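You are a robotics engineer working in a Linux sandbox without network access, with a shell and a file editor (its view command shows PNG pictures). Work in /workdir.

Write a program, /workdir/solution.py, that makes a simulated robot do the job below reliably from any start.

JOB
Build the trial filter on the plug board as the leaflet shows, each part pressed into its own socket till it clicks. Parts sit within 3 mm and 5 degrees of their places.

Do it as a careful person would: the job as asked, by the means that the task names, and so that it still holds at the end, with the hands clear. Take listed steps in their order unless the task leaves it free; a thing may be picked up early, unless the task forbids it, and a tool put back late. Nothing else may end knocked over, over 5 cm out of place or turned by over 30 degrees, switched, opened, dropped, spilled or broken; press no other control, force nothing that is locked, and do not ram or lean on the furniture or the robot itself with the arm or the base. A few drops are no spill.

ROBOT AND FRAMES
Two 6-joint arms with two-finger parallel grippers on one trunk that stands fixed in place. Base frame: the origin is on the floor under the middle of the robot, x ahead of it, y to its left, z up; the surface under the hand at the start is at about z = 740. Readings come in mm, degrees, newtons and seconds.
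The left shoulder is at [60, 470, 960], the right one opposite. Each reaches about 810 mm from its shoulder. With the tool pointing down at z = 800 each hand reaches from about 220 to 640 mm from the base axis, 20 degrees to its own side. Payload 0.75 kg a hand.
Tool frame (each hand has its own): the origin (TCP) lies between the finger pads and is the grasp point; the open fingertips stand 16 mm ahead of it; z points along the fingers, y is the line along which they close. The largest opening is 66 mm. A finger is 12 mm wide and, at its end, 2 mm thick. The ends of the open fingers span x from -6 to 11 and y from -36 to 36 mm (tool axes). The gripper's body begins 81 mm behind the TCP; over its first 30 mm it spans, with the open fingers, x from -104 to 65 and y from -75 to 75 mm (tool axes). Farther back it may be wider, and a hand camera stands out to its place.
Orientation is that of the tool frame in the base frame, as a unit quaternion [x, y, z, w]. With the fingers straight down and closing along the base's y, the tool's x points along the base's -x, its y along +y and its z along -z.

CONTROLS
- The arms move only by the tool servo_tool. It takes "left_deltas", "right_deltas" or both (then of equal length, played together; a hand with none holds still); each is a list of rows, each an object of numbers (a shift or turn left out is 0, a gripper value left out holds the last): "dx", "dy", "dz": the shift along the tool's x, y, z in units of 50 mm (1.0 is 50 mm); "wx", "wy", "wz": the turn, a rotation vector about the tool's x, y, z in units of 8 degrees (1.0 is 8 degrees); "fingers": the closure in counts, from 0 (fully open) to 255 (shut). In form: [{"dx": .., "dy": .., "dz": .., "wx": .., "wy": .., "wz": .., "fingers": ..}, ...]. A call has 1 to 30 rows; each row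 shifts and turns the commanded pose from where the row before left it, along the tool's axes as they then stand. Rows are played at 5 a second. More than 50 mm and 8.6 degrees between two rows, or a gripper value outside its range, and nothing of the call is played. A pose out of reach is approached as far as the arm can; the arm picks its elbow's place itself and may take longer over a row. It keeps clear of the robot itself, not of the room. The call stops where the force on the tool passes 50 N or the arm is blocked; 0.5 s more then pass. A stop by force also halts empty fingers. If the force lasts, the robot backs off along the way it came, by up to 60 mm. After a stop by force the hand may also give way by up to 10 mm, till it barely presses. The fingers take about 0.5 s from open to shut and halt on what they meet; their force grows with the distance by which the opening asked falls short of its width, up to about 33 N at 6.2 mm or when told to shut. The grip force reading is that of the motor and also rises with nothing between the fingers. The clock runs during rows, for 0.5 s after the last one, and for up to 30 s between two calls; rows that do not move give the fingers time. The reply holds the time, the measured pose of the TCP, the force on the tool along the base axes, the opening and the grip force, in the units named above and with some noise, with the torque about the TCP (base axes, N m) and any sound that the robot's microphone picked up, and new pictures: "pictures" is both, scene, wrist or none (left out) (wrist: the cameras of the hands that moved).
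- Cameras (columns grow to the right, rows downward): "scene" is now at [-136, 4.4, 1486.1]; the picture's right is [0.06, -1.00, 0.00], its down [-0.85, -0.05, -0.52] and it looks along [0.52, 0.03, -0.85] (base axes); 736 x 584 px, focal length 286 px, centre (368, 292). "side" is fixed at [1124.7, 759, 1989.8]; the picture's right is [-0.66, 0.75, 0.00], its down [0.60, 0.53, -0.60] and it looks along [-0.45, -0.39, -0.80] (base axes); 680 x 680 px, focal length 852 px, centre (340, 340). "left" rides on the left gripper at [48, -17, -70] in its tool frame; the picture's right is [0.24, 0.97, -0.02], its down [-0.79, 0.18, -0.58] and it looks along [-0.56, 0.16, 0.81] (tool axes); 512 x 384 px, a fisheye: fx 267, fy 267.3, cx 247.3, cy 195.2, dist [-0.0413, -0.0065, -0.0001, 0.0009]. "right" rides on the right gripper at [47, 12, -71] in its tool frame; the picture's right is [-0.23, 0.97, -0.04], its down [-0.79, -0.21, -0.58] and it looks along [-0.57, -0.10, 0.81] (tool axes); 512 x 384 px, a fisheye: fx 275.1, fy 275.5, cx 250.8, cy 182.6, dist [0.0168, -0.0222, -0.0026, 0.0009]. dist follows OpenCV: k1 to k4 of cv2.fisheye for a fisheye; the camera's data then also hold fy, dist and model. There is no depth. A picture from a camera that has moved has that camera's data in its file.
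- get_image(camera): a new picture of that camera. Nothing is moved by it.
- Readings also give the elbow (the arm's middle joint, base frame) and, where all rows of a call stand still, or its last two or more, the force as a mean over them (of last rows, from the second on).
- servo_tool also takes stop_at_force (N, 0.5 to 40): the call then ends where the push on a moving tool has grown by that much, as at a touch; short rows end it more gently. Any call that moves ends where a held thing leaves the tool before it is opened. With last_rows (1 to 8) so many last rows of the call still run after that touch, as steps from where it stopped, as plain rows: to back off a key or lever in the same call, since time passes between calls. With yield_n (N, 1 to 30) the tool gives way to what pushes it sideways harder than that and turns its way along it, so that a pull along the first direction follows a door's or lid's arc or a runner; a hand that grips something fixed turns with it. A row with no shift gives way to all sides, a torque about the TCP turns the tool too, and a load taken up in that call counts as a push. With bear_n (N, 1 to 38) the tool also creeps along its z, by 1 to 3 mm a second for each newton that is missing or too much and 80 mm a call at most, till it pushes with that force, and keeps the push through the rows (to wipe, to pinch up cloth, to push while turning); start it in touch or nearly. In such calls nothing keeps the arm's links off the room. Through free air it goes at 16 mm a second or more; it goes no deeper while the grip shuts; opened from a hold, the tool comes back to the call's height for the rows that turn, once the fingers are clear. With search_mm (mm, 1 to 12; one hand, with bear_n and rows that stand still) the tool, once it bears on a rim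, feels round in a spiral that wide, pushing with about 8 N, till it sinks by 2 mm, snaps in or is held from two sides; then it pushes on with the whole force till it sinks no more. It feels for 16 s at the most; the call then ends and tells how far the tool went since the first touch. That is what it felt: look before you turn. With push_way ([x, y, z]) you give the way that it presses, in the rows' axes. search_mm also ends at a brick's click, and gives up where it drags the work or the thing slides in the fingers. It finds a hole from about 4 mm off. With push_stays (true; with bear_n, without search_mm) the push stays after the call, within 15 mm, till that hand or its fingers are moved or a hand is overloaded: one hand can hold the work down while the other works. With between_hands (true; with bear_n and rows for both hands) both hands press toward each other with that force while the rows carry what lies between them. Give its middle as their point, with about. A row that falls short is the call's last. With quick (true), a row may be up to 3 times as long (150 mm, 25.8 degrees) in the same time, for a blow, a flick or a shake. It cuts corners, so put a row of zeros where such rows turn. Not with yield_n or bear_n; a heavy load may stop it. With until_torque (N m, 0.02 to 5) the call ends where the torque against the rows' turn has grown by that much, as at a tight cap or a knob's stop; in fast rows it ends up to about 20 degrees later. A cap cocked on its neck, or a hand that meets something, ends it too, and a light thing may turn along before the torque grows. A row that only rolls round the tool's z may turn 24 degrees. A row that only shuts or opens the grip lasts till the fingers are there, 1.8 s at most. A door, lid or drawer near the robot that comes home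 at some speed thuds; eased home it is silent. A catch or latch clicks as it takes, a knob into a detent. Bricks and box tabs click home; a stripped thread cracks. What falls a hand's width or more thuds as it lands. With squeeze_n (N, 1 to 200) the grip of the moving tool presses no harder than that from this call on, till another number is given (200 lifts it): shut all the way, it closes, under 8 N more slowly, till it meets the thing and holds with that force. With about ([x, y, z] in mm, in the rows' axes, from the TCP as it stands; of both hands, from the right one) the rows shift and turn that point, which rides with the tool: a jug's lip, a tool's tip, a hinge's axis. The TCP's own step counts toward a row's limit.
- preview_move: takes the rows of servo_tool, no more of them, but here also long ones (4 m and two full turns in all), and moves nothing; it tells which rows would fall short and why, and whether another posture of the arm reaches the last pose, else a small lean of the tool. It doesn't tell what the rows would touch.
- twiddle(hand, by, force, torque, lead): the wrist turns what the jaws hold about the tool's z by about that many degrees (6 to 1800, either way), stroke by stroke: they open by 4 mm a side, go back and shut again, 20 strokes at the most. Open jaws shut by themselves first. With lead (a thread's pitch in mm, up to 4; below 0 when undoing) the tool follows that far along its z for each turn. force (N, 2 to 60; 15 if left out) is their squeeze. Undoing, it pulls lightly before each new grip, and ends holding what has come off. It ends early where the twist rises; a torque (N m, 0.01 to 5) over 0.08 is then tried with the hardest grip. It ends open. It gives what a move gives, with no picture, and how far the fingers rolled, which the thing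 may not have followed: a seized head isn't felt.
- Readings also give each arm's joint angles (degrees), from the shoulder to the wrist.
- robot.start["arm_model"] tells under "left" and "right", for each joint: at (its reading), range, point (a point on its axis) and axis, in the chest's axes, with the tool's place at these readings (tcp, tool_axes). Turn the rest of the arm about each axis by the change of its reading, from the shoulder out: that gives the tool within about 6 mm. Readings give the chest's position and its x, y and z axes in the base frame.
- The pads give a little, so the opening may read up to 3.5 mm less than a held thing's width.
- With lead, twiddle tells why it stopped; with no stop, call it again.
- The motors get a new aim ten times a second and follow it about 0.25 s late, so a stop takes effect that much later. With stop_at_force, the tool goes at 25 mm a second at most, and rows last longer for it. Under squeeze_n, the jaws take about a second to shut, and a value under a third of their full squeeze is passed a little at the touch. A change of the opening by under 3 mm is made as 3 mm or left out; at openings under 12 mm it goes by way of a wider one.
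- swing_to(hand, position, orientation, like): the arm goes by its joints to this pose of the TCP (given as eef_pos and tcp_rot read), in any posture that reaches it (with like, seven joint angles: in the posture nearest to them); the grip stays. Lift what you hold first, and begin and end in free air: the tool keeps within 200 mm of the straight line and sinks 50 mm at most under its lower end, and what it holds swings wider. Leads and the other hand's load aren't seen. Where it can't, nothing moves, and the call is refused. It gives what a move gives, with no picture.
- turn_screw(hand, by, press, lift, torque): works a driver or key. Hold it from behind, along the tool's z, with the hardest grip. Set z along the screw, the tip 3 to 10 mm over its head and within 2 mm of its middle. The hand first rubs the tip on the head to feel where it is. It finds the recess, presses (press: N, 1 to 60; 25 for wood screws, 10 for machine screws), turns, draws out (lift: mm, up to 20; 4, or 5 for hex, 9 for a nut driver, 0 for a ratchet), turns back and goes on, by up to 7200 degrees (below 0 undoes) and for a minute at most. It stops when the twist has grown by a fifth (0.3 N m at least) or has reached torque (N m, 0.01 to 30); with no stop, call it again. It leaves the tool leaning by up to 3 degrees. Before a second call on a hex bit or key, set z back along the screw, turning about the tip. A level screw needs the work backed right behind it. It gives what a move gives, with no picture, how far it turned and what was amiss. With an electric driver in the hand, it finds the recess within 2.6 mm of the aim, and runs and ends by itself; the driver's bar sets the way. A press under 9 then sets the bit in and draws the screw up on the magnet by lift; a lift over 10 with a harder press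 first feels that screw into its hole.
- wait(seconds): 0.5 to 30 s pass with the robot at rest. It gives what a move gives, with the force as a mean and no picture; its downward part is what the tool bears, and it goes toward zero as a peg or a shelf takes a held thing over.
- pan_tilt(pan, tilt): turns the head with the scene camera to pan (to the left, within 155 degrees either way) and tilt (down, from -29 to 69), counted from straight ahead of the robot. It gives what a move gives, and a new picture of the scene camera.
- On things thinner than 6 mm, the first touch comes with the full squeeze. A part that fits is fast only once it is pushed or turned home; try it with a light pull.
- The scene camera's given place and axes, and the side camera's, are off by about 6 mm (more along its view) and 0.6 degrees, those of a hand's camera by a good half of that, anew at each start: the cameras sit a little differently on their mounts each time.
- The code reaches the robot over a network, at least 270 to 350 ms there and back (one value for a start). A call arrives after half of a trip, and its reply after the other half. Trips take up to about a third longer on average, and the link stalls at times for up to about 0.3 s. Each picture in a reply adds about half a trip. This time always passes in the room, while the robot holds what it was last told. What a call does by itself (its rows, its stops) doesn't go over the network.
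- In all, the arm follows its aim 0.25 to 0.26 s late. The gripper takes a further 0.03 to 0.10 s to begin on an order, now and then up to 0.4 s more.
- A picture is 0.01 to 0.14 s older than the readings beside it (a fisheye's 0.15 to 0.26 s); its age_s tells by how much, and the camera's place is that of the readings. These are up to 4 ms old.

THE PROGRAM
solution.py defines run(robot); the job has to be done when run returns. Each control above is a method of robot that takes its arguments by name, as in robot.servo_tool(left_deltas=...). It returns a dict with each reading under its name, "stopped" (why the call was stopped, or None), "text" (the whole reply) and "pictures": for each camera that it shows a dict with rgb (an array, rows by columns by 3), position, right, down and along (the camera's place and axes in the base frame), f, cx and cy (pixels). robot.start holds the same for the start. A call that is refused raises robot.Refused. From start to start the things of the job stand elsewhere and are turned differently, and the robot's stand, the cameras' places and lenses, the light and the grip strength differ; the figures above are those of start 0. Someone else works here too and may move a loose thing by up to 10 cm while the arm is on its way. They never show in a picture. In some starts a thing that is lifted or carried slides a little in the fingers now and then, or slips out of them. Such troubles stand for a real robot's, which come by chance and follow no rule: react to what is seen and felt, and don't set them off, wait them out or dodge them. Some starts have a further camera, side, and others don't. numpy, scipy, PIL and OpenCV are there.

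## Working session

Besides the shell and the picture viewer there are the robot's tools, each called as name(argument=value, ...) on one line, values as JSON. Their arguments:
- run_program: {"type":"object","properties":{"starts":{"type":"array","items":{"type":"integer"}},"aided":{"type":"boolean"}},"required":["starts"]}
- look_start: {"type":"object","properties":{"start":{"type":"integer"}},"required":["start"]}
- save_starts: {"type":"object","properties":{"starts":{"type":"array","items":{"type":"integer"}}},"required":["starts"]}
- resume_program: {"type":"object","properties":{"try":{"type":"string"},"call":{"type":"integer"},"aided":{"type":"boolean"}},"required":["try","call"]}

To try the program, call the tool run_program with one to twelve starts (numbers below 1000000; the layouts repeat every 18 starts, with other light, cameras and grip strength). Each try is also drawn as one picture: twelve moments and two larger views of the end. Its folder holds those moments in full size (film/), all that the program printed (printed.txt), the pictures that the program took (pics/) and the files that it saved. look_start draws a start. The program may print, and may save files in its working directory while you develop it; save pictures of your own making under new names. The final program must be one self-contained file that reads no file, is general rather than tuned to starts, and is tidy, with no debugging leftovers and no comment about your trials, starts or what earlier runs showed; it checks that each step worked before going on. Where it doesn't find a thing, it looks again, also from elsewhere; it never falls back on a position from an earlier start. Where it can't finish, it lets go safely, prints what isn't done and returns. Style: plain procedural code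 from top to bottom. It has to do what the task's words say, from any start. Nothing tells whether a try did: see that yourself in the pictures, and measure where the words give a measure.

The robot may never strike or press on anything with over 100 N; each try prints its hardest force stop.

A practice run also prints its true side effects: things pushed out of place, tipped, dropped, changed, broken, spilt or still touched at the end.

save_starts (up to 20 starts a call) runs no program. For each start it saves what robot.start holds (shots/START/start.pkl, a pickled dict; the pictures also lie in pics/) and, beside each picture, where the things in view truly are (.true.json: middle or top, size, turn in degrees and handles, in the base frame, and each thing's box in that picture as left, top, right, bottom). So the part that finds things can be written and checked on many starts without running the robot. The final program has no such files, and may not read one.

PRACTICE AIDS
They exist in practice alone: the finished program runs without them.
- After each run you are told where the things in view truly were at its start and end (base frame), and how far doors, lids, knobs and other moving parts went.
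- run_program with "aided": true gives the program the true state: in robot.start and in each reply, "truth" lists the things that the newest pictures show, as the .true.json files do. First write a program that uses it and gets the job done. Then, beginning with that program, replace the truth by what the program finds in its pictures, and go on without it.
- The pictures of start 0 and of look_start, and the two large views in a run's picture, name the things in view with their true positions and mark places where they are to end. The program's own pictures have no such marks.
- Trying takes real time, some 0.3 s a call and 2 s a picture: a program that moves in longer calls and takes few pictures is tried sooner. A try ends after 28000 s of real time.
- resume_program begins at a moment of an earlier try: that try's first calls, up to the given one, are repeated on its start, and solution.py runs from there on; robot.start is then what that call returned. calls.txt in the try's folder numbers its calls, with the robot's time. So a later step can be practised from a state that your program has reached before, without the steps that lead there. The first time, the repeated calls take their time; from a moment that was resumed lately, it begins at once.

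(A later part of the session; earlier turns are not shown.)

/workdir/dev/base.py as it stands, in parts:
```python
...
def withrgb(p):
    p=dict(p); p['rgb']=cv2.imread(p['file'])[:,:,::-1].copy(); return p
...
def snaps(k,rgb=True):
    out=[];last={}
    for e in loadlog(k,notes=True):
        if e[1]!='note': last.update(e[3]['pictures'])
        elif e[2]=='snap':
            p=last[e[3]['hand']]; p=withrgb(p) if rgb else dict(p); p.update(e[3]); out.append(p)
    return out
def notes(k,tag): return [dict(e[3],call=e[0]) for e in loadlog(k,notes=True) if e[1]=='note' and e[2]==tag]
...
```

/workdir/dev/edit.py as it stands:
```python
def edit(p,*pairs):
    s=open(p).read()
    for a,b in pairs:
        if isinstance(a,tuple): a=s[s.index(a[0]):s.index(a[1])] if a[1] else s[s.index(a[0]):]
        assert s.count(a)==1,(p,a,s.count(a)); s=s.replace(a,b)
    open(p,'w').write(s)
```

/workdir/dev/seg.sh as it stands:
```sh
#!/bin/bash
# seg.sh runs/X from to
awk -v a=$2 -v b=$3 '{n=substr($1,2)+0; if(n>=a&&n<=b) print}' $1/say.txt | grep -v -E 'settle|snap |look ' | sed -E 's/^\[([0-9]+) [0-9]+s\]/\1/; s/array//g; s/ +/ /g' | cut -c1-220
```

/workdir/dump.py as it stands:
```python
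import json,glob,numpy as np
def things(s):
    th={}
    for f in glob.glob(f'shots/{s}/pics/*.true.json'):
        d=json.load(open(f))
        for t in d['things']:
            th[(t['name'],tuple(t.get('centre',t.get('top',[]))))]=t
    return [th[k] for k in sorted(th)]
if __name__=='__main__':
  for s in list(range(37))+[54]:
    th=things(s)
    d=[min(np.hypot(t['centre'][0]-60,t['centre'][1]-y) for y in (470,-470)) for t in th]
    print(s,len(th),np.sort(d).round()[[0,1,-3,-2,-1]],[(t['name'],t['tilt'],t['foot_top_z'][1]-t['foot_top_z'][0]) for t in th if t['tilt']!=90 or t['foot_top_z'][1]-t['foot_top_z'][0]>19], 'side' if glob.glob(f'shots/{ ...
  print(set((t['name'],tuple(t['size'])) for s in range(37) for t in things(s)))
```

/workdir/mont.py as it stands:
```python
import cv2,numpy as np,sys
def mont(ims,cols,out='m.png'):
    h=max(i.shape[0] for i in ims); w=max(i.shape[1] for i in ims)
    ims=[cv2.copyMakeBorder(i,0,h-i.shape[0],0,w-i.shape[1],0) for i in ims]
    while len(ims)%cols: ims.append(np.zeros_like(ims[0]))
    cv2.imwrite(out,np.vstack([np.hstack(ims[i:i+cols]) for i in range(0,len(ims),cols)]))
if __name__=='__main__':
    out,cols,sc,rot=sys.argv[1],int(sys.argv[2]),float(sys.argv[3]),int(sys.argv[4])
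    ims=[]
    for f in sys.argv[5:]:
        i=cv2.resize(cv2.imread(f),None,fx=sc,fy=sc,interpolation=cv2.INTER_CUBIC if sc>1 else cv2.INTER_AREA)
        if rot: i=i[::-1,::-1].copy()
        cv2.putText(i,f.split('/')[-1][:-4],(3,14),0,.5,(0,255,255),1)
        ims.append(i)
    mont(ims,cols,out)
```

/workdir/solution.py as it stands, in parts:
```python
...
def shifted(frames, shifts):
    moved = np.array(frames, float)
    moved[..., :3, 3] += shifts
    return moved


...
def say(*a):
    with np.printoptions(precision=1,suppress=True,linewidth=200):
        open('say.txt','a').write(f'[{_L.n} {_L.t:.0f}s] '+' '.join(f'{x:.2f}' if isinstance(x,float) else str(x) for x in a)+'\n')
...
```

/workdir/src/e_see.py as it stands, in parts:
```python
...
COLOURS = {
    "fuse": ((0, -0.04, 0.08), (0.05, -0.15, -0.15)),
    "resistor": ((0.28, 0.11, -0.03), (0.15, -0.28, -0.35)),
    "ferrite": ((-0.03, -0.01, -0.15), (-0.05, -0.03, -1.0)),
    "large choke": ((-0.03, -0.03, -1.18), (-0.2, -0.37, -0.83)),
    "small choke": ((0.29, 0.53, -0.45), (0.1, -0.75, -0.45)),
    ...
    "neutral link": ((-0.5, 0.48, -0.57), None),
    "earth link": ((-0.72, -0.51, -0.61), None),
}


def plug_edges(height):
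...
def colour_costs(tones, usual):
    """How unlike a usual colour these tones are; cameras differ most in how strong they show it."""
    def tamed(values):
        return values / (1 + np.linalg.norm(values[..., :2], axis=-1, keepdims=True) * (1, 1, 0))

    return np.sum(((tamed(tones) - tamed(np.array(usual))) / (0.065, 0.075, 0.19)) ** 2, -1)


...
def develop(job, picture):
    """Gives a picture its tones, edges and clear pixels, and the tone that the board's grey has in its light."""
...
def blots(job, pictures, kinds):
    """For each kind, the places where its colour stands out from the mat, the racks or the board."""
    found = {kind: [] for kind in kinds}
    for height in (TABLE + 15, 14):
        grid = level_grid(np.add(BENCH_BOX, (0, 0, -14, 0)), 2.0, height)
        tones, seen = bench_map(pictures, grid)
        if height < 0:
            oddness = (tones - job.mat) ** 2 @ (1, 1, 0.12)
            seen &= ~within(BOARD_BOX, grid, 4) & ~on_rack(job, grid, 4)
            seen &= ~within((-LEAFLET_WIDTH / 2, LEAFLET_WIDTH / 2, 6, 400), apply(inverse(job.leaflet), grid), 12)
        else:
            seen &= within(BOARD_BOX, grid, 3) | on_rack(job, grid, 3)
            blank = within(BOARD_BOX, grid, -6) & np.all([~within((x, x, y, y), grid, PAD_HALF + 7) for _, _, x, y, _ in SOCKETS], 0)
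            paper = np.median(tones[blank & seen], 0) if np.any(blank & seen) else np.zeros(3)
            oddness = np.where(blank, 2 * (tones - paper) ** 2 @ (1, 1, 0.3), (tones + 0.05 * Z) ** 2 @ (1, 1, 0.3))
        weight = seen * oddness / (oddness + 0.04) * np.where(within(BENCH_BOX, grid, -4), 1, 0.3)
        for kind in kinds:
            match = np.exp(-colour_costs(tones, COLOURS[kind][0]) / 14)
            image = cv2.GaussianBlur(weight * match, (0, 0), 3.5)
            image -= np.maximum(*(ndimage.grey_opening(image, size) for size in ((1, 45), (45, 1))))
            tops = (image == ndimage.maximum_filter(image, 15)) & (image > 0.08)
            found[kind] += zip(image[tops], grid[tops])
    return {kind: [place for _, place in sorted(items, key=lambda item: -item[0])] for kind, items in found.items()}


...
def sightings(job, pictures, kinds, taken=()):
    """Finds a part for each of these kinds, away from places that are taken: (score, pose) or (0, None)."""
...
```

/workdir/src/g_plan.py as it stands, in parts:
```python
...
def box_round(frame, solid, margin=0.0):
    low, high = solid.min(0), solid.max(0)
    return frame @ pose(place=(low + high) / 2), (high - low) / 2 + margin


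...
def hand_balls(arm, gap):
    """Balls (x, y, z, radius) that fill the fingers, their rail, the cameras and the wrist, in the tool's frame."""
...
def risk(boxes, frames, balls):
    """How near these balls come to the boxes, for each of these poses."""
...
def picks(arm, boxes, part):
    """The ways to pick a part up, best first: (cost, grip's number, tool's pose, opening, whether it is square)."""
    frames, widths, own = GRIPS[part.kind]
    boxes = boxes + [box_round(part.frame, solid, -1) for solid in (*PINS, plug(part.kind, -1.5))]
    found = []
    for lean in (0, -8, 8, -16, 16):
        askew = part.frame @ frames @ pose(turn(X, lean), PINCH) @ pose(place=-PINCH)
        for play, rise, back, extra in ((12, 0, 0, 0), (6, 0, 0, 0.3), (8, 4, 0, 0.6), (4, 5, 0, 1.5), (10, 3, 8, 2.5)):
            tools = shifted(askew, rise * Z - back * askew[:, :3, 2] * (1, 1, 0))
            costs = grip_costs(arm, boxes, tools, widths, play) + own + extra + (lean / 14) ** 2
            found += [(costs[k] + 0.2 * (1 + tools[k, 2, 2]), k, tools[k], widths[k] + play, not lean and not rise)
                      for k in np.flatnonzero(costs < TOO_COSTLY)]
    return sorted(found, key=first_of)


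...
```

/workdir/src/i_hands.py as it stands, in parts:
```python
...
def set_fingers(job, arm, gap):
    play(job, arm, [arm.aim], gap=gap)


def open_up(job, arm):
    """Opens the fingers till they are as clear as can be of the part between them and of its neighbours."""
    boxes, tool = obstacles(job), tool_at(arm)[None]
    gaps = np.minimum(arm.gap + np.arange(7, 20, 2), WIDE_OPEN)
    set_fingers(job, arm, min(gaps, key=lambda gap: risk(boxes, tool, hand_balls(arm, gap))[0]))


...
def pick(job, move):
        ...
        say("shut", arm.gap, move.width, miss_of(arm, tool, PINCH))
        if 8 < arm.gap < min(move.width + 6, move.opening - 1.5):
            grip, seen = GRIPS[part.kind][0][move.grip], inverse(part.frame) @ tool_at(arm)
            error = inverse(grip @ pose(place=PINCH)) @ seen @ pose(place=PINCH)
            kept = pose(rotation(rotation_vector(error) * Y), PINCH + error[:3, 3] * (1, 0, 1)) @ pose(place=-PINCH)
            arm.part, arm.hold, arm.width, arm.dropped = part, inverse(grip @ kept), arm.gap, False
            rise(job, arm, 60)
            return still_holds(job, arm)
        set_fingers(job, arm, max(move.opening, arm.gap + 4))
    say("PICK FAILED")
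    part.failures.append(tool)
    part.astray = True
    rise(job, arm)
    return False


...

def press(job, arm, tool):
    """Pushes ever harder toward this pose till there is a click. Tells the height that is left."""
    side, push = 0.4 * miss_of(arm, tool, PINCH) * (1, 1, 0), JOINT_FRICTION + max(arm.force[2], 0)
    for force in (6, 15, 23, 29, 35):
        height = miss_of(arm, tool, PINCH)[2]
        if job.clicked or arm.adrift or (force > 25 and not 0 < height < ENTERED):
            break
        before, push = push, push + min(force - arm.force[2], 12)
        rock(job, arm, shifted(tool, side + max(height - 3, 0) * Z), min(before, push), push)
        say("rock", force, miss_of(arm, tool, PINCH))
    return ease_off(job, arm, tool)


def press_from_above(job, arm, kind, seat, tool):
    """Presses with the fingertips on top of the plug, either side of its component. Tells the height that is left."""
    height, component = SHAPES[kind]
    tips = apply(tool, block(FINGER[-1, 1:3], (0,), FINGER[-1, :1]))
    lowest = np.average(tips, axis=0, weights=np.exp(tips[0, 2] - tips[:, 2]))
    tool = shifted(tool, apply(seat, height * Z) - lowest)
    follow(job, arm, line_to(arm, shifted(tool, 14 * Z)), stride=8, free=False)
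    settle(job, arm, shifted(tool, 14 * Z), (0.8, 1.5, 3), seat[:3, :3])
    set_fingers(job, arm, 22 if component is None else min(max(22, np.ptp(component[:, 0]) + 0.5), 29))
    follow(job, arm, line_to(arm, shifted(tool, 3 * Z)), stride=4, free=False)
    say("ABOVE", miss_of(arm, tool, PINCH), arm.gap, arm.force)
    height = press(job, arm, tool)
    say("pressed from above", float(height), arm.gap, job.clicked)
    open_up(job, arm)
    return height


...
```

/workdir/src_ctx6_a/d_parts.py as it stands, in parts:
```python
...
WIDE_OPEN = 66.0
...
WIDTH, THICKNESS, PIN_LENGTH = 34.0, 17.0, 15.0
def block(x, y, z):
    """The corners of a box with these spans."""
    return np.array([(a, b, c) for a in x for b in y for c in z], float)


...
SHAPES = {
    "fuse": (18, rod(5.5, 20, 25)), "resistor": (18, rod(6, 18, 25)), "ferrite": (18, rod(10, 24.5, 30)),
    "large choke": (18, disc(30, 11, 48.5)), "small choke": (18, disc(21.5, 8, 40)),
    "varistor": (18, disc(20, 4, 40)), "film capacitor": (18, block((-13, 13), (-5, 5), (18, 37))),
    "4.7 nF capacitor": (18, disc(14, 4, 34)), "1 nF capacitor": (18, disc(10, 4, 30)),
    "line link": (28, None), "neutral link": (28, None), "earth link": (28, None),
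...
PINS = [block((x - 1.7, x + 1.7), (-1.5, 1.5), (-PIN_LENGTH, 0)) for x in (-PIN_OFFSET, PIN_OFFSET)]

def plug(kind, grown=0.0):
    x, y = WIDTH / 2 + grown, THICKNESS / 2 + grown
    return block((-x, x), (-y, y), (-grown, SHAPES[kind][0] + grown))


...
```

```bash
cd /workdir && grep -n -E "4.7 nF|thud|SLIP|DROPPED|PICK FAILED|CLEAR" runs/021_start34/say.txt | cut -c1-220 | head -50; cat runs/021_start34/printed.txt | tail -20 | cut -c1-400
```

```text
72:[41 129s] survey 4.7 nF capacitor 0.72 [248.7 -13.2 -16.5]
73:[41 129s] survey 4.7 nF capacitor 0.69 [ -70.4 -188.4  -16.5]
84:[41 129s] order 16 (3, '4.7 nF capacitor', 24, 22, 90) 0.68
85:[41 129s] order 17 (3, '4.7 nF capacitor', 24, -22, 90) 0.45
207:[130 342s] PICK FAILED
274:[187 484s] CHECK SLIP large choke [ 28.8 -46.6  79. ]
275:[190 488s] DROPPED [ 28.  -46.9  79.7]
341:[239 614s] CHECK SLIP small choke [-102.2 -104.1  118.6]
342:[241 617s] !! {'heard': 'thud, thud'}
343:[242 619s] DROPPED [-100.7 -103.6  116.6]
483:[358 886s] CHECK SLIP 1 nF capacitor [ 142.1 -111.3   65.2]
484:[361 890s] DROPPED [ 141.3 -110.3   65.2]
564:[424 1037s] ===== 17 4.7 nF capacitor
567:[426 1046s] locate 4.7 nF capacitor 0.67 [ 0.8 -0.7 -0.  -0.   0.   3.9]
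578:[439 1078s] locate 4.7 nF capacitor 0.82 [-0.3 -0.6 -0.  -0.  -0.  -0.2]
613:[462 1127s] ===== 16 4.7 nF capacitor
616:[463 1131s] locate 4.7 nF capacitor 0.00 False
620:[464 1134s] search 4.7 nF capacitor 0.00 False
623:[465 1138s] search 4.7 nF capacitor 0.00 False
626:[466 1144s] search 4.7 nF capacitor 0.00 False
672:[486 1212s] survey 4.7 nF capacitor 0 False
718:[506 1282s] survey 4.7 nF capacitor 0 False
740:[525 1337s] CHECK SLIP film capacitor [ 69.2 -50.9 140.3]
741:[528 1341s] DROPPED [ 71.2 -47.  141.8]
1040:[768 1884s] ===== 16 4.7 nF capacitor
1078:[789 1956s] survey 4.7 nF capacitor 0 False
1116:[809 2021s] survey 4.7 nF capacitor 0 False
Not done: the 4.7 nF capacitor of step 3 isn't in its socket at (24, 22) mm on the board.
calls 811 pics 199 real 1938s cpu 152s
```

```bash
cd /workdir && dev/seg.sh runs/021_start34 228 252 | cut -c1-200; grep -E "snap" runs/021_start34/say.txt | awk '{print $1,$4,$5}' | tr -d '[' | awk '$1>222 && $1<250' | tr '\n' ';'; cat dev/w1.py
```

```text
230 search small choke 0.88 [-147.9 -104.4 8.5]
233 search inspect small choke 0.81 (([-148.2, -104.5, 8.4]), ([ 0., 1., -0.]))
233 plan ('left', 72, 46, 0.2, 0.3, False)
236 reached [-0.7 -0.9 0.1] [-2.5 -1.5 1.7]
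237 shut 32.60 34.00 [ 0.3 -0.2 0. ]
239 CHECK SLIP small choke [-102.2 -104.1 118.6]
241 !! {'heard': 'thud, thud'}
242 DROPPED [-100.7 -103.6 116.6]
243 search small choke 0.69 [ -21.1 -199. -16.5]
246 search inspect small choke 0.90 (([ -21.1, -199.3, -16.7]), ([-0., 1., -0.]))
246 plan ('left', 446, 52, 2.2, 3.4, ([ 91., -110.]))
250 reached [ 0.5 -0. 0.4] [-0.3 -0.2 1.4]
251 shut 38.70 39.66 [ 0.5 -0. 0.4]
224 left 224;230 left 230;231 left 231;232 left 232;233 left 233;243 left 243;244 left 244;245 left 245;246 left 246;from base import *
# usage: RUN START calls... : whole pictures
k=(int(sys.argv[1]),int(sys.argv[2])); want=set(map(int,sys.argv[3:]))
ims=[label(gam(withrgb(p)['rgb'],.8),p['call']) for p in snaps(k,rgb=False) if p['call'] in want]
show(ims,min(3,len(ims)))
```

```bash
cd /workdir/dev && python3 w1.py 21 34 230 243
```

```text
(no output)
```

View /workdir/m.png

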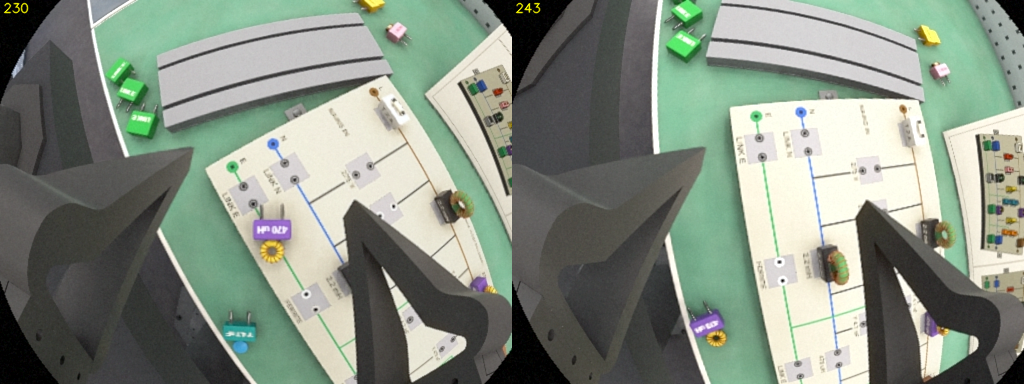

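```bash
cd /workdir && grep -n -E "ferrite|thud" runs/021_start33/say.txt | cut -c1-220 | head -40; cat dev/base.py | head -80
```

```text
65:[41 131s] survey ferrite 0.67 [ 418.6 -184.3  -16.6]
79:[41 131s] order 9 (3, 'ferrite', -60, -112, 0) 0.13
370:[265 684s] !! {'heard': 'thud'}
648:[484 1202s] !! {'heard': 'thud'}
690:[515 1272s] !! {'heard': 'thud'}
814:[619 1501s] ===== 9 ferrite
817:[621 1508s] locate ferrite 0.86 [ 0.2  0.3 -0.   0.   0.   0.4]
822:[626 1520s] CHECK SLIP ferrite [ 303.4 -107.3   80.3]
826:[630 1527s] search ferrite 0.28 [237.  -32.1  -8. ]
833:[633 1539s] search inspect ferrite 0.20 (array([236.3, -11. , -12.5]), array([ 1. , -0.2,  0.2]))
836:[634 1545s] search ferrite 0.26 [197.   90.5 -16.5]
843:[637 1558s] search inspect ferrite 0.18 (array([189.8,  87.2,  -8. ]), array([1., 0., 0.]))
846:[638 1566s] search ferrite 0.00 False
885:[657 1633s] survey ferrite 0 False
926:[677 1706s] survey ferrite 0 False
1057:[776 1946s] ===== 9 ferrite
1095:[796 2014s] survey ferrite 0 False
1133:[816 2085s] survey ferrite 0.28 [-265.6  374.9   -8. ]
import sys,glob,json,pickle,os,time
sys.path.insert(0,'/workdir')
os.chdir('/workdir')
for _f in sorted(glob.glob('/workdir/src/*.py')): exec(compile(open(_f).read(),_f,'exec'))
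from mont import mont
from dump import things
np.set_printoptions(precision=2,suppress=True,linewidth=160)
def loadpic(f):
    p=json.load(open(f[:-4]+'.json')); p['rgb']=cv2.imread(f)[:,:,::-1].copy(); return p
def loadstart(s): return pickle.load(open(f'/workdir/shots/{s}/start.pkl','rb'))
def big(im,k): return cv2.resize(np.ascontiguousarray(im),None,fx=k,fy=k,interpolation=cv2.INTER_CUBIC)
def rundir(k): return sorted(glob.glob(f'/workdir/runs/{k[0]:03d}_start{k[1]}' if isinstance(k,tuple) else f'/workdir/runs/{k:03d}_*'))[0]
def loadlog(k,notes=False):
    d=rundir(k); f=open(d+'/log.pkl','rb'); L=[]
    files={c:sorted(glob.glob(f'{d}/pics/*_{c}.png'),key=lambda n:int(n.split('/')[-1].split('_')[0])) for c in ('left','right','scene','side')}
    while True:
        try: e=pickle.load(f)
        except Exception: break
        if e[1]=='note':
            if notes: L.append(e)
            continue
        for c,p in e[3]['pictures'].items():
            p['file']=files[c].pop(0) if files[c] else None; p['call']=e[0]
        L.append(e)
    return L
def withrgb(p):
    p=dict(p); p['rgb']=cv2.imread(p['file'])[:,:,::-1].copy(); return p
def say(*a): print(*a)
def note(*a,**k): pass
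def plot(curves,title='',w=600,h=150):
    im=np.full((h,w,3),255,np.uint8); lo=min(np.min(c) for c in curves); hi=max(np.max(c) for c in curves)+1e-9
    for c,col in zip(curves,[(200,0,0),(0,0,220),(0,150,0),(0,0,0),(200,0,200),(0,160,200)]):
        P=np.c_[np.linspace(5,w-5,len(c)),h-5-(np.array(c)-lo)/(hi-lo)*(h-20)].astype(np.int32)
        cv2.polylines(im,[P],False,col,1,cv2.LINE_AA)
        for p in P: cv2.circle(im,tuple(p.tolist()),2,col,-1)
    cv2.putText(im,f'{title} {lo:.2f}..{hi:.2f}',(3,11),0,.4,(0,0,0),1); cv2.rectangle(im,(0,0),(w-1,h-1),(0,0,0)); return im
def show(ims,cols,out='m.png'): mont([np.ascontiguousarray(np.clip(i if i.ndim==3 else np.dstack([i]*3),0,255).astype(np.uint8)[:,:,::-1]) for i in ims],cols,out)
def label(im,t,at=(3,12),col=(255,255,0)):
    im=np.ascontiguousarray(im); cv2.putText(im,str(t),at,0,.42,col,1,cv2.LINE_AA); return im

def snaps(k,rgb=True):
    out=[];last={}
    for e in loadlog(k,notes=True):
        if e[1]!='note': last.update(e[3]['pictures'])
        elif e[2]=='snap':
            p=last[e[3]['hand']]; p=withrgb(p) if rgb else dict(p); p.update(e[3]); out.append(p)
    return out
def notes(k,tag): return [dict(e[3],call=e[0]) for e in loadlog(k,notes=True) if e[1]=='note' and e[2]==tag]
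def gam(im,g=.6): return (255*(np.clip(im,0,255)/255.)**g).astype(np.uint8)
```

```bash
cd /workdir/dev && python3 w1.py 21 33 630 634 638; cat w6.py; cat w9.py | head -60
```

```text
# survey regression against the close looks of the same run
from t17 import *
for s in map(int,sys.argv[2:]):
    k=(int(sys.argv[1]),s); t=time.time(); job,S=load(k); n=notes(k,'arms')[0]['call']; S=[p for p in snaps(k,rgb=False) if p['call']<=n][-18:]; S=[withrgb(p) for p in S]
    for p in S: develop(job,p)
    find_furniture(job,S); K=[k for _,k,*_ in SOCKETS]; F=[(sc,kk,P) for kk,(sc,P) in zip(K,sightings(job,S,K)) if sc]
    L=[f for f in notes(k,'fit') if f['what']=='locate' and f['score']>.45]; bad=[]
    for sc,kk,P in F:
        d=min([(np.linalg.norm(middle_of(kk,P)-middle_of(kk,f['frame'])),np.degrees(np.arccos(min(1,P[:3,2]@f['frame'][:3,2])))) for f in L if f['kind']==kk] or [(99,0)])
        if d[0]>4 or d[1]>12: bad.append('%s %.2f %.0fmm %.0fdeg at %.0f,%.0f'%(kk,sc,*d,*P[:2,3]))
    print(s,f'{time.time()-t:.0f}s found',len(F),np.sort([f[0] for f in F])[[0,1,2,3,10,-1]],bad,flush=True)
from fits import *
ims=[]
for k,a,b in (((20,21),650,693),((20,16),552,591)):
    P=[ready(p) for p in snaps(k,rgb=False) if a<=p['call']<=b]
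    G=level_grid((-700,700,-300,620),2,TABLE)[::-1]; im=np.ascontiguousarray(untone(bench_map(P,G)[0]))
    for v in (-200,0,200,330,400,500): cv2.line(im,(0,(618-v)//2),(30,(618-v)//2),(255,0,0)); label(im,v,(32,(618-v)//2+4),(255,0,0))
    for u in (-600,600): cv2.line(im,((u+700)//2,0),((u+700)//2,30),(255,0,0))
    ims.append(im)
show(ims,2)
print(loadlog((20,21))[0][3]['arm_model']['left']['range'])
```

View /workdir/m.png

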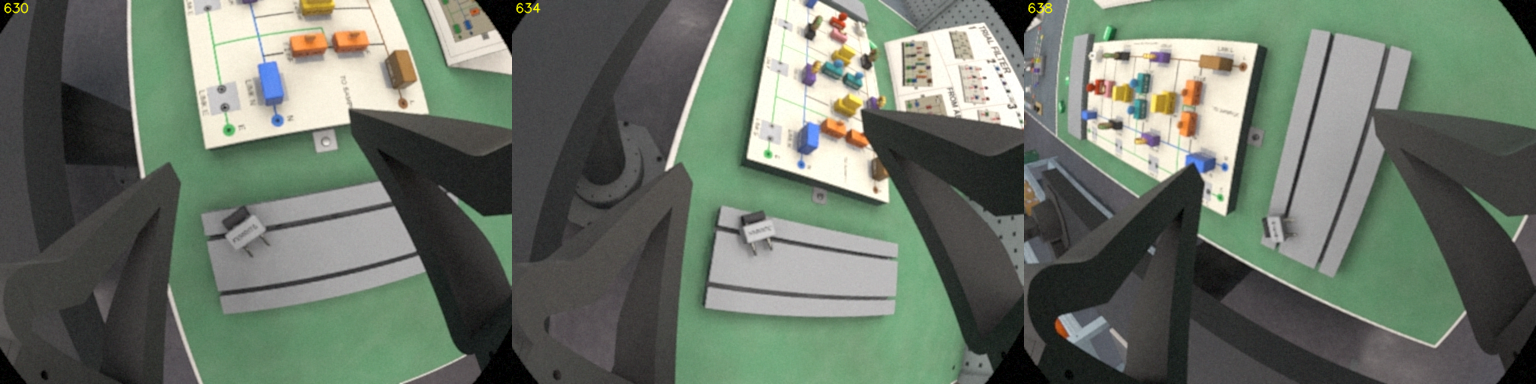

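```bash
cd /workdir && for d in runs/01[6-9]_* runs/02*; do awk '/survey/ && $3=="survey" {print}' $d/say.txt | head -20 | sed 's/\[ */[/g' | awk -v d=$(basename $d) '{z=$NF; gsub(/\]/,"",z); if (z+0>-12 && $NF!="False") {$1="";$2="";$3=""; print d, $0}}'; done; cat dev/t17.py | head -30
```

```text
019_start19    neutral link 0.59 [308.8 -103.1 -3.6]
019_start23    earth link 0.61 [-339. -131.6 -3.6]
019_start23    4.7 nF capacitor 0.56 [-364.2 8. -3.6]
019_start54    small choke 0.71 [-325.9 19.1 -3.5]
020_start19    neutral link 0.63 [309. -102.9 -3.6]
020_start54    small choke 0.69 [-325.7 18.9 -3.6]
021_start37    neutral link 0.73 [310. -103.5 -3.5]
from base import *
from scipy.optimize import linear_sum_assignment
GT=pickle.load(open('dev/gt.pkl','rb'))
def drawpart(im,f,kind,P,col=(255,0,0)):
    for s in [plug(kind),*PINS]+([SHAPES[kind][1]] if SHAPES[kind][1] is not None else []):
        cv2.polylines(im,[np.round(cv2.convexHull(f(apply(P,s)).astype(np.float32))*8).astype(np.int32)],True,col,1,cv2.LINE_AA,3)
def load(k):
    S=snaps(k)[:30 if k[0]==10 else 32]; job=SimpleNamespace(mat=np.array([-.35,-.2,-.55]))
    for p in S: develop(job,p)
    job.mat=np.median([p['mat']-p['pads'] for p in S if p['pads'] is not None],0)
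    for p in S: p['grey']=(p['mat']-job.mat).astype(np.float32)
    return job,S
def untone(t): return np.clip(np.exp(t@np.linalg.inv(np.array([[1,-1,0],[0,-1,1],[1/3,1/3,1/3]])).T+5.3)-12,0,255).astype(np.uint8)
if __name__=='__main__':
  ims=[]; COL=[]
  for s in map(int,sys.argv[2:]):
    t=time.time(); job,S=load((int(sys.argv[1]),s)); find_furniture(job,S); t1=time.time(); K=[k for _,k,*_ in SOCKETS]; F=[(sc,k,P) for k,(sc,P) in zip(K,sightings(job,S,K)) if sc]; t2=time.time()
    print(s,f'{t1-t:.1f}s {t2-t1:.1f}s found',len(F),np.sort([f[0] for f in F])[[0,1,2,3,10,-1]],job.leaflet[:2,3])
    for k,P,tt in GT.get(s,[]):
        d=[(np.linalg.norm((f[2]-P)[:2,3]),np.degrees(np.arccos(min(1,f[2][:3,2]@P[:3,2]))),f[0]) for f in F if f[1]==k]; d=min(d) if d else (99,99,0)
        if d[0]>3 or d[1]>8: print('   off',k,np.array(d),P[:2,3],tt['tilt'])
    for sc,k,P in F: COL.append((s,k,plug_colour(best_views(S,middle_of(k,P),3),k,P),sc))
    G=level_grid((-590,590,-235,330),1.25,-8)[::-1]; im=np.ascontiguousarray(untone(bench_map(S,G)[0])); f=lambda P:np.c_[P[:,0]+590,G[0,0,1]-P[:,1]]/1.25
    for sc,k,P in F: drawpart(im,f,k,P,(255,0,0) if sc>.5 else (0,0,255))
    for r in job.racks: cv2.polylines(im,[cv2.convexHull(f(apply(r,block((-55,55),(-140,140),(0,)))).astype(np.int32))],True,(255,255,0))
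    cv2.polylines(im,[f(apply(job.leaflet,[(-210,0,0),(210,0,0)])).astype(np.int32)],False,(255,0,255),1)
    ims.append(label(im,s))
  show(ims,2); pickle.dump(COL,open(f'dev/col{sys.argv[1]}.pkl','wb'))
```

```bash
cd /workdir && ls shots | tr '\n' ' '; cat dump.py | head -30; python3 - <<'E'
import os
from dump import things
for s in sorted(map(int,os.listdir('shots'))):
    T=things(s)
    print(s,s%18,[(k,round(v['tilt'])) for k,v in (T.items() if isinstance(T,dict) else [(t['name'],t) for t in T]) if 'filter' in k and 'tilt' in v and abs(v['tilt']-90)>6 and not any(w in k for w in('board','rack','leaflet'))])
E
```

```text
0 1 10 11 12 13 14 15 16 17 18 19 2 20 21 22 23 24 25 26 27 28 29 3 30 31 32 33 34 35 36 4 5 54 6 7 8 9 import json,glob,numpy as np
def things(s):
    th={}
    for f in glob.glob(f'shots/{s}/pics/*.true.json'):
        d=json.load(open(f))
        for t in d['things']:
            th[(t['name'],tuple(t.get('centre',t.get('top',[]))))]=t
    return [th[k] for k in sorted(th)]
if __name__=='__main__':
  for s in list(range(37))+[54]:
    th=things(s)
    d=[min(np.hypot(t['centre'][0]-60,t['centre'][1]-y) for y in (470,-470)) for t in th]
    print(s,len(th),np.sort(d).round()[[0,1,-3,-2,-1]],[(t['name'],t['tilt'],t['foot_top_z'][1]-t['foot_top_z'][0]) for t in th if t['tilt']!=90 or t['foot_top_z'][1]-t['foot_top_z'][0]>19], 'side' if glob.glob(f'shots/{s}/pics/*side.png') else '')
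  print(set((t['name'],tuple(t['size'])) for s in range(37) for t in things(s)))
0 0 []
1 1 []
2 2 []
3 3 []
4 4 []
5 5 []
6 6 []
7 7 []
8 8 []
9 9 []
10 10 []
11 11 []
12 12 []
13 13 []
14 14 []
15 15 []
16 16 []
17 17 []
18 0 []
19 1 []
20 2 []
21 3 []
22 4 []
23 5 []
24 6 []
25 7 []
26 8 []
27 9 []
28 10 []
29 11 []
30 12 []
31 13 []
32 14 []
33 15 []
34 16 []
35 17 []
36 0 []
54 0 []
```

```bash
cd /workdir && python3 dump.py | cut -c1-250 | head -40
```

```text
0 16 [200. 283. 618. 638. 639.] [('small choke', 0, 56.0)] side
1 16 [253. 277. 673. 680. 687.] [('neutral link', 0, 43.0)] side
2 16 [242. 248. 574. 617. 632.] [('film capacitor', 99, 26.0)] side
3 16 [232. 274. 626. 643. 695.] [] side
4 16 [234. 236. 601. 626. 657.] [('fuse plug', 74, 32.0), ('large choke', 98, 27.0)] side
5 16 [251. 264. 623. 633. 656.] [('earth link', 0, 43.0), ('neutral link', 77, 26.0)] side
6 16 [309. 322. 596. 661. 701.] [] side
7 16 [210. 229. 597. 650. 682.] [] side
8 16 [299. 324. 679. 710. 716.] [('film capacitor', 96, 25.0)] side
9 16 [269. 273. 603. 606. 650.] [] side
10 16 [238. 261. 586. 593. 630.] [('neutral link', 77, 27.0)] side
11 16 [243. 310. 671. 672. 685.] [] side
12 16 [232. 234. 580. 610. 638.] [] side
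13 16 [237. 286. 645. 668. 682.] [] side
14 16 [253. 263. 650. 667. 673.] [('large choke', 102, 37.0)] side
15 16 [240. 273. 655. 701. 715.] [('small choke', 99, 27.0)] side
16 16 [184. 192. 564. 575. 662.] [] side
17 16 [230. 304. 657. 670. 697.] [('fuse plug', 90, 20.0), ('large choke', 100, 33.0)] side
18 16 [200. 283. 618. 638. 639.] [('small choke', 0, 56.0)] side
19 16 [253. 277. 673. 680. 687.] [('neutral link', 0, 43.0)] side
20 16 [242. 248. 574. 617. 633.] [('film capacitor', 99, 26.0)] side
21 16 [232. 274. 626. 643. 695.] [] side
22 16 [234. 236. 601. 626. 657.] [('fuse plug', 74, 32.0), ('large choke', 98, 27.0)] side
23 16 [251. 261. 623. 633. 656.] [('earth link', 0, 43.0), ('neutral link', 77, 26.0)] side
24 16 [309. 322. 596. 661. 701.] [] side
25 16 [210. 227. 597. 650. 682.] [] side
26 16 [322. 324. 679. 710. 716.] [('film capacitor', 100, 27.0)] side
27 16 [269. 273. 603. 606. 650.] [] side
28 16 [238. 263. 586. 593. 630.] [('large choke', 97, 25.0), ('neutral link', 90, 34.0)] side
29 16 [243. 310. 671. 672. 685.] [] side
30 16 [233. 233. 581. 610. 638.] [] side
31 16 [237. 285. 645. 667. 682.] [] side
32 16 [253. 263. 650. 667. 673.] [('large choke', 98, 26.0)] side
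33 16 [240. 273. 655. 701. 715.] [('small choke', 99, 27.0)] side
34 16 [184. 192. 564. 575. 662.] [] side
35 16 [230. 311. 657. 671. 697.] [('fuse plug', 90, 20.0), ('large choke', 100, 33.0)] side
36 16 [200. 282. 618. 638. 639.] [('small choke', 0, 56.0)] side
54 16 [200. 282. 618. 638. 639.] [('small choke', 0, 56.0)] side
{('film capacitor', (34.0, 17.0, 52.0)), ('small choke', (34.0, 17.0, 55.0)), ('neutral link', (34.0, 17.0, 43.0)), ('large choke', (34.0, 17.0, 64.0)), ('earth link', (34.0, 17.0, 43.0)), ('ferrite plug', (34.0, 17.0, 45.0)), ('varistor plug', (34.0
```

```bash
cd /workdir && cp -r src src_ctx7_a && python3 - <<'E'
import sys; sys.path.insert(0,'dev')
from edit import edit
edit('src/e_see.py',
("""            match = np.exp(-colour_costs(tones, COLOURS[kind][0]) / 14)
""","""            colours = COLOURS[kind][:2 if height > 0 and kind in PALE_KINDS else 1]
            match = np.exp(-np.min([colour_costs(tones, colour) for colour in colours], 0) / 14)
"""),
("""    "earth link": ((-0.72, -0.51, -0.61), None),
}
""","""    "earth link": ((-0.72, -0.51, -0.61), None),
}
PALE_KINDS = ("fuse", "resistor", "ferrite")
"""))
E
cat > dev/x2.py <<'E'
from t17 import *
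k=(21,33)
A=notes(k,'arms')[0]
job=SimpleNamespace(racks=A['racks'],leaflet=A['leaflet'])
F={f['call']:f for f in notes(k,'fit') if f['what']=='search'}
for p in snaps(k,rgb=False):
    if p['call'] in (630,634,638):
        p=withrgb(p); job.mat=p['jobmat']; develop(job,p); f=F[p['call']]
        b=[x for x in blots(job,[p],['ferrite'])['ferrite'] if all(np.linalg.norm((x-t)[:2])>19 for t in f['taken'])]
        print([tuple(x[:2].astype(int).tolist()) for x in b[:14]])
        sc,fr=sightings(job,[p],['ferrite'],f['taken'])[0]; print(p['call'],sc,fr is not None and fr[:3,3])
E
cd dev && python3 x2.py
```

```text
[(238, -24), (578, 82), (118, -8), (204, -68), (116, 162), (152, 160), (150, -46), (322, -108), (90, -68), (306, -88), (294, -120), (168, -112), (170, -130), (358, -118)]
630 0.6994177013003668 [ 315.13 -109.26    4.98]
[(-42, 54), (-44, 166), (-36, -76), (190, 44), (46, -32), (48, 10), (190, -84), (-142, -80), (244, -30), (120, -12), (296, -126), (214, 106), (78, -84), (-120, -44)]
634 0.6276478318138311 [ 315.47 -109.59    5.  ]
[(-32, -60), (-36, 62), (48, -20), (48, 22), (-138, -58), (326, -104), (246, -16), (-146, 58), (208, -66), (-96, -208), (204, 60), (374, 88), (122, 0), (-58, -206)]
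638 0.3019039556358436 [383.82  63.52  13.5 ]
```

```bash
cd /workdir && python3 - <<'E'
import sys; sys.path.insert(0,'dev')
from edit import edit
edit('src/i_hands.py',
('''def open_up(job, arm):
''','''def release(job, arm, gap):
    """Opens the fingers this far, and farther as long as something is wedged between them."""
    set_fingers(job, arm, gap)
    while gap + 1 < arm.gap < WIDE_OPEN - 2:
        gap = arm.gap + 7
        set_fingers(job, arm, gap)


def open_up(job, arm):
'''),
('''    set_fingers(job, arm, min(gaps, key=lambda gap: risk(boxes, tool, hand_balls(arm, gap))[0]))
''','''    release(job, arm, min(gaps, key=lambda gap: risk(boxes, tool, hand_balls(arm, gap))[0]))
'''),
('''        set_fingers(job, arm, max(move.opening, arm.gap + 4))
''','''        release(job, arm, max(move.opening, arm.gap + 6))
'''),
('''    """Presses with the fingertips on top of the plug, either side of its component. Tells the height that is left."""
''','''    """Presses with the fingertips on top of the plug, either side of its component."""
'''),
('''    height = press(job, arm, tool)
    say("pressed from above", float(height), arm.gap, job.clicked)
    open_up(job, arm)
    return height
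''','''    press(job, arm, tool)
    say("pressed from above", arm.gap, job.clicked)
    open_up(job, arm)
'''))
edit('src/g_plan.py',
('''    boxes = boxes + [box_round(part.frame, solid, -1) for solid in (*PINS, plug(part.kind, -1.5))]
''','''    boxes = boxes + [box_round(part.frame, plug(part.kind), -2.5)]
    # The fingers come from above, so the room under the pins isn't free either.
    boxes += [box_round(shifted(part.frame, -depth * Z), pin, -1) for pin in PINS for depth in (0, 8, 16)]
'''))
edit('src/d_parts.py',
('''def plug(kind, grown=0.0):
    x, y = WIDTH / 2 + grown, THICKNESS / 2 + grown
    return block((-x, x), (-y, y), (-grown, SHAPES[kind][0] + grown))
''','''def plug(kind):
    return block((-WIDTH / 2, WIDTH / 2), (-THICKNESS / 2, THICKNESS / 2), (0, SHAPES[kind][0]))
'''))
E
grep -n "plug(" src/*.py | grep -v "plug(kind)" ; cat > dev/final.py <<'E'
# builds the clean solution.py from src/ and lints it
import glob,re,ast,sys,builtins
out=sys.argv[1] if len(sys.argv)>1 else '/workdir/solution.py'
text=''.join(open(f).read() for f in sorted(glob.glob('/workdir/src/*.py')))
text=''.join(l for l in text.splitlines(True) if not re.match(r'\s*(say|note)\(',l))
tree=ast.parse(text); open(out,'w').write(text)
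loads={n.id for n in ast.walk(tree) if isinstance(n,ast.Name) and isinstance(n.ctx,ast.Load)}
top=set()
for n in tree.body:
    if isinstance(n,ast.FunctionDef): top.add(n.name)
    elif isinstance(n,(ast.Import,ast.ImportFrom)): top|={a.asname or a.name for a in n.names}
    else: top|={m.id for m in ast.walk(n) if isinstance(m,ast.Name) and isinstance(m.ctx,ast.Store)}
print('unused globals',top-loads-{'run'})
for f in tree.body:
    if isinstance(f,ast.FunctionDef):
        st={m.id for m in ast.walk(f) if isinstance(m,ast.Name) and isinstance(m.ctx,ast.Store)}|{m.arg for m in ast.walk(f) if isinstance(m,ast.arg)}|{m.name for m in ast.walk(f) if isinstance(m,ast.FunctionDef) and m is not f}
        ld={m.id for m in ast.walk(f) if isinstance(m,ast.Name) and isinstance(m.ctx,ast.Load)}
        if st-ld-{'_'}: print('unused in',f.name,st-ld-{'_'})
        if ld-st-top-set(dir(builtins)): print('UNDEFINED in',f.name,ld-st-top-set(dir(builtins)))
        fn={n.name for n in tree.body if isinstance(n,ast.FunctionDef)}
        if st&fn: print('shadows in',f.name,st&fn)
L=text.splitlines(); print(len(L),'lines; long:',[(i+1,len(l)) for i,l in enumerate(L) if len(l)>120])
E
python3 dev/final.py /tmp/clean.py
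```

```text
src/g_plan.py:166:    boxes = boxes + [box_round(part.frame, plug(part.kind), -2.5)]
unused globals {'_', 'on_level'}
shadows in rough_cameras {'rise'}
shadows in view_quality {'rise'}
shadows in hand_costs {'rise'}
shadows in grip_costs {'play'}
shadows in picks {'rise', 'play'}
unused in survey {'score'}
unused in search {'score'}
unused in see_held {'job'}
UNDEFINED in run {'refusal'}
1965 lines; long: [(146, 121), (701, 121), (841, 122), (842, 125), (884, 126), (906, 127), (920, 141), (968, 133), (985, 123), (1010, 134), (1027, 126), (1161, 127), (1286, 127), (1290, 125), (1332, 123), (1373, 127), (1381, 122), (1483, 124), (1594, 123), (1596, 127), (1615, 122), (1915, 140)]
```

```bash
cd /workdir && grep -l -E "pin refused" runs/*/say.txt; grep -l -E "Traceback|refused" runs/01[7-9]*/printed.txt runs/02*/printed.txt; grep -h "out of reach" runs/019*/say.txt runs/02*/say.txt | cut -c1-220; awk 'length>120 {print FILENAME": "$0}' /tmp/clean.py | cut -c15-; grep -n "on_level" dev/*.py | cut -d: -f1 | uniq | tr '\n' ' '
```

```text
[442 1097s] !! {'right hand out of reach, approached as far as the arm can': 'row 3 (row 3: joint 2 at its end (1 is at the shoulder); short by 12.0 mm and 0.0 degrees)'}
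[405 1018s] !! {'left hand out of reach, approached as far as the arm can': 'row 4 (row 4: joint 2 at its end (1 is at the shoulder); short by 12.0 mm and 1.0 degrees)'}
[449 1122s] !! {'left hand out of reach, approached as far as the arm can': 'row 5 (row 5: joint 2 at its end (1 is at the shoulder); short by 8.0 mm and 1.0 degrees)'}
[641 1562s] !! {'left hand out of reach, approached as far as the arm can': 'row 5 (row 5: joint 2 at its end (1 is at the shoulder); short by 8.0 mm and 1.0 degrees)'}
[705 1705s] !! {'left hand out of reach, approached as far as the arm can': 'row 3 (row 3: joint 2 at its end (1 is at the shoulder); short by 6.0 mm and 1.0 degrees)'}
[317 761s] !! {'right hand out of reach, approached as far as the arm can': "row 1 (row 1: the arm can't take that pose from this posture; short by 0.0 mm and 4.0 degrees)"}
         frame = nudged(frame, -np.linalg.solve(known + weight, slope.T @ (miss * trust) + weight @ offset(frame, prior)))
         label = sample(picture["tones"], project(picture, apply(view, LABEL * (1, np.sign(eye[1]), 1))) + moves[:, None])
         wanted = doubled(unit(project(picture, local[1]) - project(picture, local[0]))) * weights[:, None] / weights.sum()
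         fits = np.sum(sample(edges, project(picture, local[0] + (slides @ axes @ view[:3, :3].T)[:, None])) * wanted, (1, 2))
     picture["mat"] = np.median(mat[mat[:, 0] < np.percentile(mat[:, 0], 15) + 0.1], 0) if len(mat) > 30 else job.mat + 5.3 * Z
         total += weight * (sample(picture["tones"], project(picture, apply(inverse(picture["pose"]), grid))) - picture["grey"])
         wanted = np.clip(-out / step, -1, 1) * np.where(out < -14, 0.2, out < 14) * (local[..., 1] < (16 - half[1] if open_back else np.inf))
             blank = within(BOARD_BOX, grid, -6) & np.all([~within((x, x, y, y), grid, PAD_HALF + 7) for _, _, x, y, _ in SOCKETS], 0)
         return [centred(kind, turn(Z, angle) @ axes, (*place[:2], height)) @ pose(place=-extra * (1 - axes[2, 2] ** 2) * Z)
         best = max([best, (score, frame)] + [refine_resting(views, kind, spun(kind, frame, angle)) for angle in angles], key=first_of)
                   for lean in block(np.arange(-48, 49, 16), np.arange(-48, 49, 16), (-12, 0, 12)) if np.hypot(*lean[:2]) < 52]
     return np.concatenate([path[:1]] + [np.linspace(a, b, int(np.abs((b - a) * (1, 1, 1, 0.5, 0.5, 0.3)).max() / step) + 2)[1:]
         balls += [(x, side * (gap + thick) / 2, z, thick / 2) for x in (low + thick / 2, high - thick / 2) for side in (-1, 1)]
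     balls += [(54, arm.stated_mount[1, 3], -79, 19), (40, 0, -105, 22), (0, 0, -125, 38), (0, 0, -165, 42), (0, 0, -205, 48)]
     """Joint angles at which the hand's camera looks down at a place, the camera's places, and what speaks against each."""
     holds = [(X, Z, WIDTH, middle, 0), (Y, Z, THICKNESS, middle, 0.2), (Z, Y, top, top / 2, 0.5 if component is None else 1.3),
             found += [(pose(np.array([np.cross(way, ahead), way, ahead]).T, height * Z) @ pose(place=-PINCH), width, cost)
             cost, rest = best_rest(move.arm, boxes, rests, values + move.picking + 0.5, GRIPS[move.part.kind][0][move.grip],
               ((100, -165), (290, -150), (470, -140), (470, 30), (450, 200), (280, 190), (280, 20), (95, 135), (110, -20))]
     job.pictures = [picture for picture in (look_at(job, np.array(place), 250, unlike=earlier) for place in places) if picture]
     score, frame = max((score + 0.02, frame), sighting(job, [picture], part.kind, place, part.frame[2, :3]), key=first_of)
             if not clear_away(job, [part for part in neighbours(job, [seat], 50) if part is not move.part and part.frame[2, 3] > -8], seat):
```

```bash
cd /workdir && grep -B4 -A4 "joint 2 at its end" runs/02*/say.txt | cut -c6-190 | grep -v -E "snap|look|settle"
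```

```text
(no output)
```

```bash
cd /workdir && grep -B3 -A3 "joint 2 at its end" runs/019*/say.txt | cut -c6-170 | grep -v -E "snap|look|settle" | sed 's/say.txt//'
```

```text
019_start19/-[439 1093s] rock 13 [-1.5 -0.2 -1.9]
019_start19/-[440 1094s]    bear [0. 0. 0.] miss [-0.2  0.   0. ] [-0.4 -0.3  0.4] F [ 9.5 -7.7 -3. ] [0.2 0.  0. ]
019_start19/-[440 1094s] SEATED
019_start19/:[442 1097s] !! {'right hand out of reach, approached as far as the arm can': 'row 3 (row 3: joint 2 at its end (1 is at the shoulder); short by 1
019_start19/-[442 1097s] RESULT 16 True
019_start19/-[442 1097s] ===== 15 film capacitor

019_start25/-[403 1013s] rock 13 [-0.1  1.1  4.5]
019_start25/-[404 1016s]    bear [ -0.   -0.  -23.3] miss [-1.5  0.7  1.6] [0.4 0.1 0.1] F [ 5.2  5.1 25.7] [-0. -0.  0.]
019_start25/-[404 1016s] rock 23 [-1.   1.4  3.1]
019_start25/:[405 1018s] !! {'left hand out of reach, approached as far as the arm can': 'row 4 (row 4: joint 2 at its end (1 is at the shoulder); short by 12
019_start25/-[405 1018s]    bear [ -0.   -0.  -27.6] miss [-2.2  0.7  2. ] [0.5 0.  0.2] F [-6.4 -1.9 24.8] [ 0.  0. -0.]
019_start25/-[405 1018s] rock 30 [-1.8  1.4  2.1]
019_start25/-[406 1020s]    bear [0. 0. 0.] miss [-0.  -0.1  0.2] [0.4 0.1 0.1] F [-0.7  3.5 17.1] [ 0.4 -0.2  0.1]

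019_start25/-[447 1117s] rock 13 [-1.6 -0.3  0.2]
019_start25/-[448 1120s]    bear [ -0.   -0.  -20.6] miss [-1.2 -0.3  0. ] [-0.  -0.   0.2] F [-3.4 -3.3 17.6] [ 0.3 -0.2  0. ]
019_start25/-[448 1120s] rock 23 [-1.7 -0.5  0. ]
019_start25/:[449 1122s] !! {'left hand out of reach, approached as far as the arm can': 'row 5 (row 5: joint 2 at its end (1 is at the shoulder); short by 8.
019_start25/-[449 1122s]    bear [ -0.   -0.  -32.6] miss [-2.3 -0.2 -2. ] [ 0.2 -0.   0.1] F [ 6.1  3.9 33. ] [-0.1  0.1 -0. ]
019_start25/-[449 1122s] rock 30 [-2.8 -0.3 -2. ]
019_start25/-[450 1124s]    bear [0. 0. 0.] miss [ 0.1 -0.1  0.2] [0.1 0.  0.1] F [ 3.1  1.8 15.5] [ 0.2 -0.1  0. ]

019_start25/-[639 1557s] rock 13 [-1.3 -0.6 -0.6]
019_start25/-[640 1560s]    bear [ -0.   -0.  -26.1] miss [-2.3 -0.4 -3.1] [0.1 0.1 0.1] F [ 5.7  3.7 21.3] [ 0.3  0.  -0. ]
019_start25/-[640 1560s] rock 23 [-2.6 -0.5 -3.1]
019_start25/:[641 1562s] !! {'left hand out of reach, approached as far as the arm can': 'row 5 (row 5: joint 2 at its end (1 is at the shoulder); short by 8.
019_start25/-[641 1562s]    bear [ -0.   -0.  -34.8] miss [-2.3 -0.3 -3.4] [ 0.4 -0.3 -0. ] F [ 7.7  5.6 36.6] [-0.1  0.3  0. ]
019_start25/-[641 1562s] rock 30 [-2.6 -0.4 -3.4]
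019_start25/-[642 1563s]    bear [0. 0. 0.] miss [-0.1 -0.2  0.3] [ 0.   0.1 -0.1] F [-1.2 -2.8 16.7] [ 0.4 -0.3 -0. ]

019_start25/-[703 1701s] rock 23 [-3.   0.6 -2.1]
019_start25/-[704 1704s]    bear [ -0.   -0.  -28.8] miss [-2.3  0.6 -2.2] [-0.   0.3  0.2] F [ 6.3  5.3 26.5] [-0.   0.1  0. ]
019_start25/-[704 1704s] rock 30 [-3.2  0.6 -2.2]
019_start25/:[705 1705s] !! {'left hand out of reach, approached as far as the arm can': 'row 3 (row 3: joint 2 at its end (1 is at the shoulder); short by 6.
019_start25/-[705 1705s]    bear [ -0.   -0.  -37.3] miss [-2.3  0.6 -2.3] [0.2 0.  0.2] F [ 4.8  5.5 35.5] [ 0.1  0.2 -0. ]
019_start25/-[705 1705s] rock 35 [-3.2  0.6 -2.3]
019_start25/-[706 1707s]    bear [0. 0. 0.] miss [-0.  -0.2 -0.1] [ 0.   0.3 -0.1] F [ 2.6  4.5 23.5] [ 0.3 -0.1 -0. ]
```

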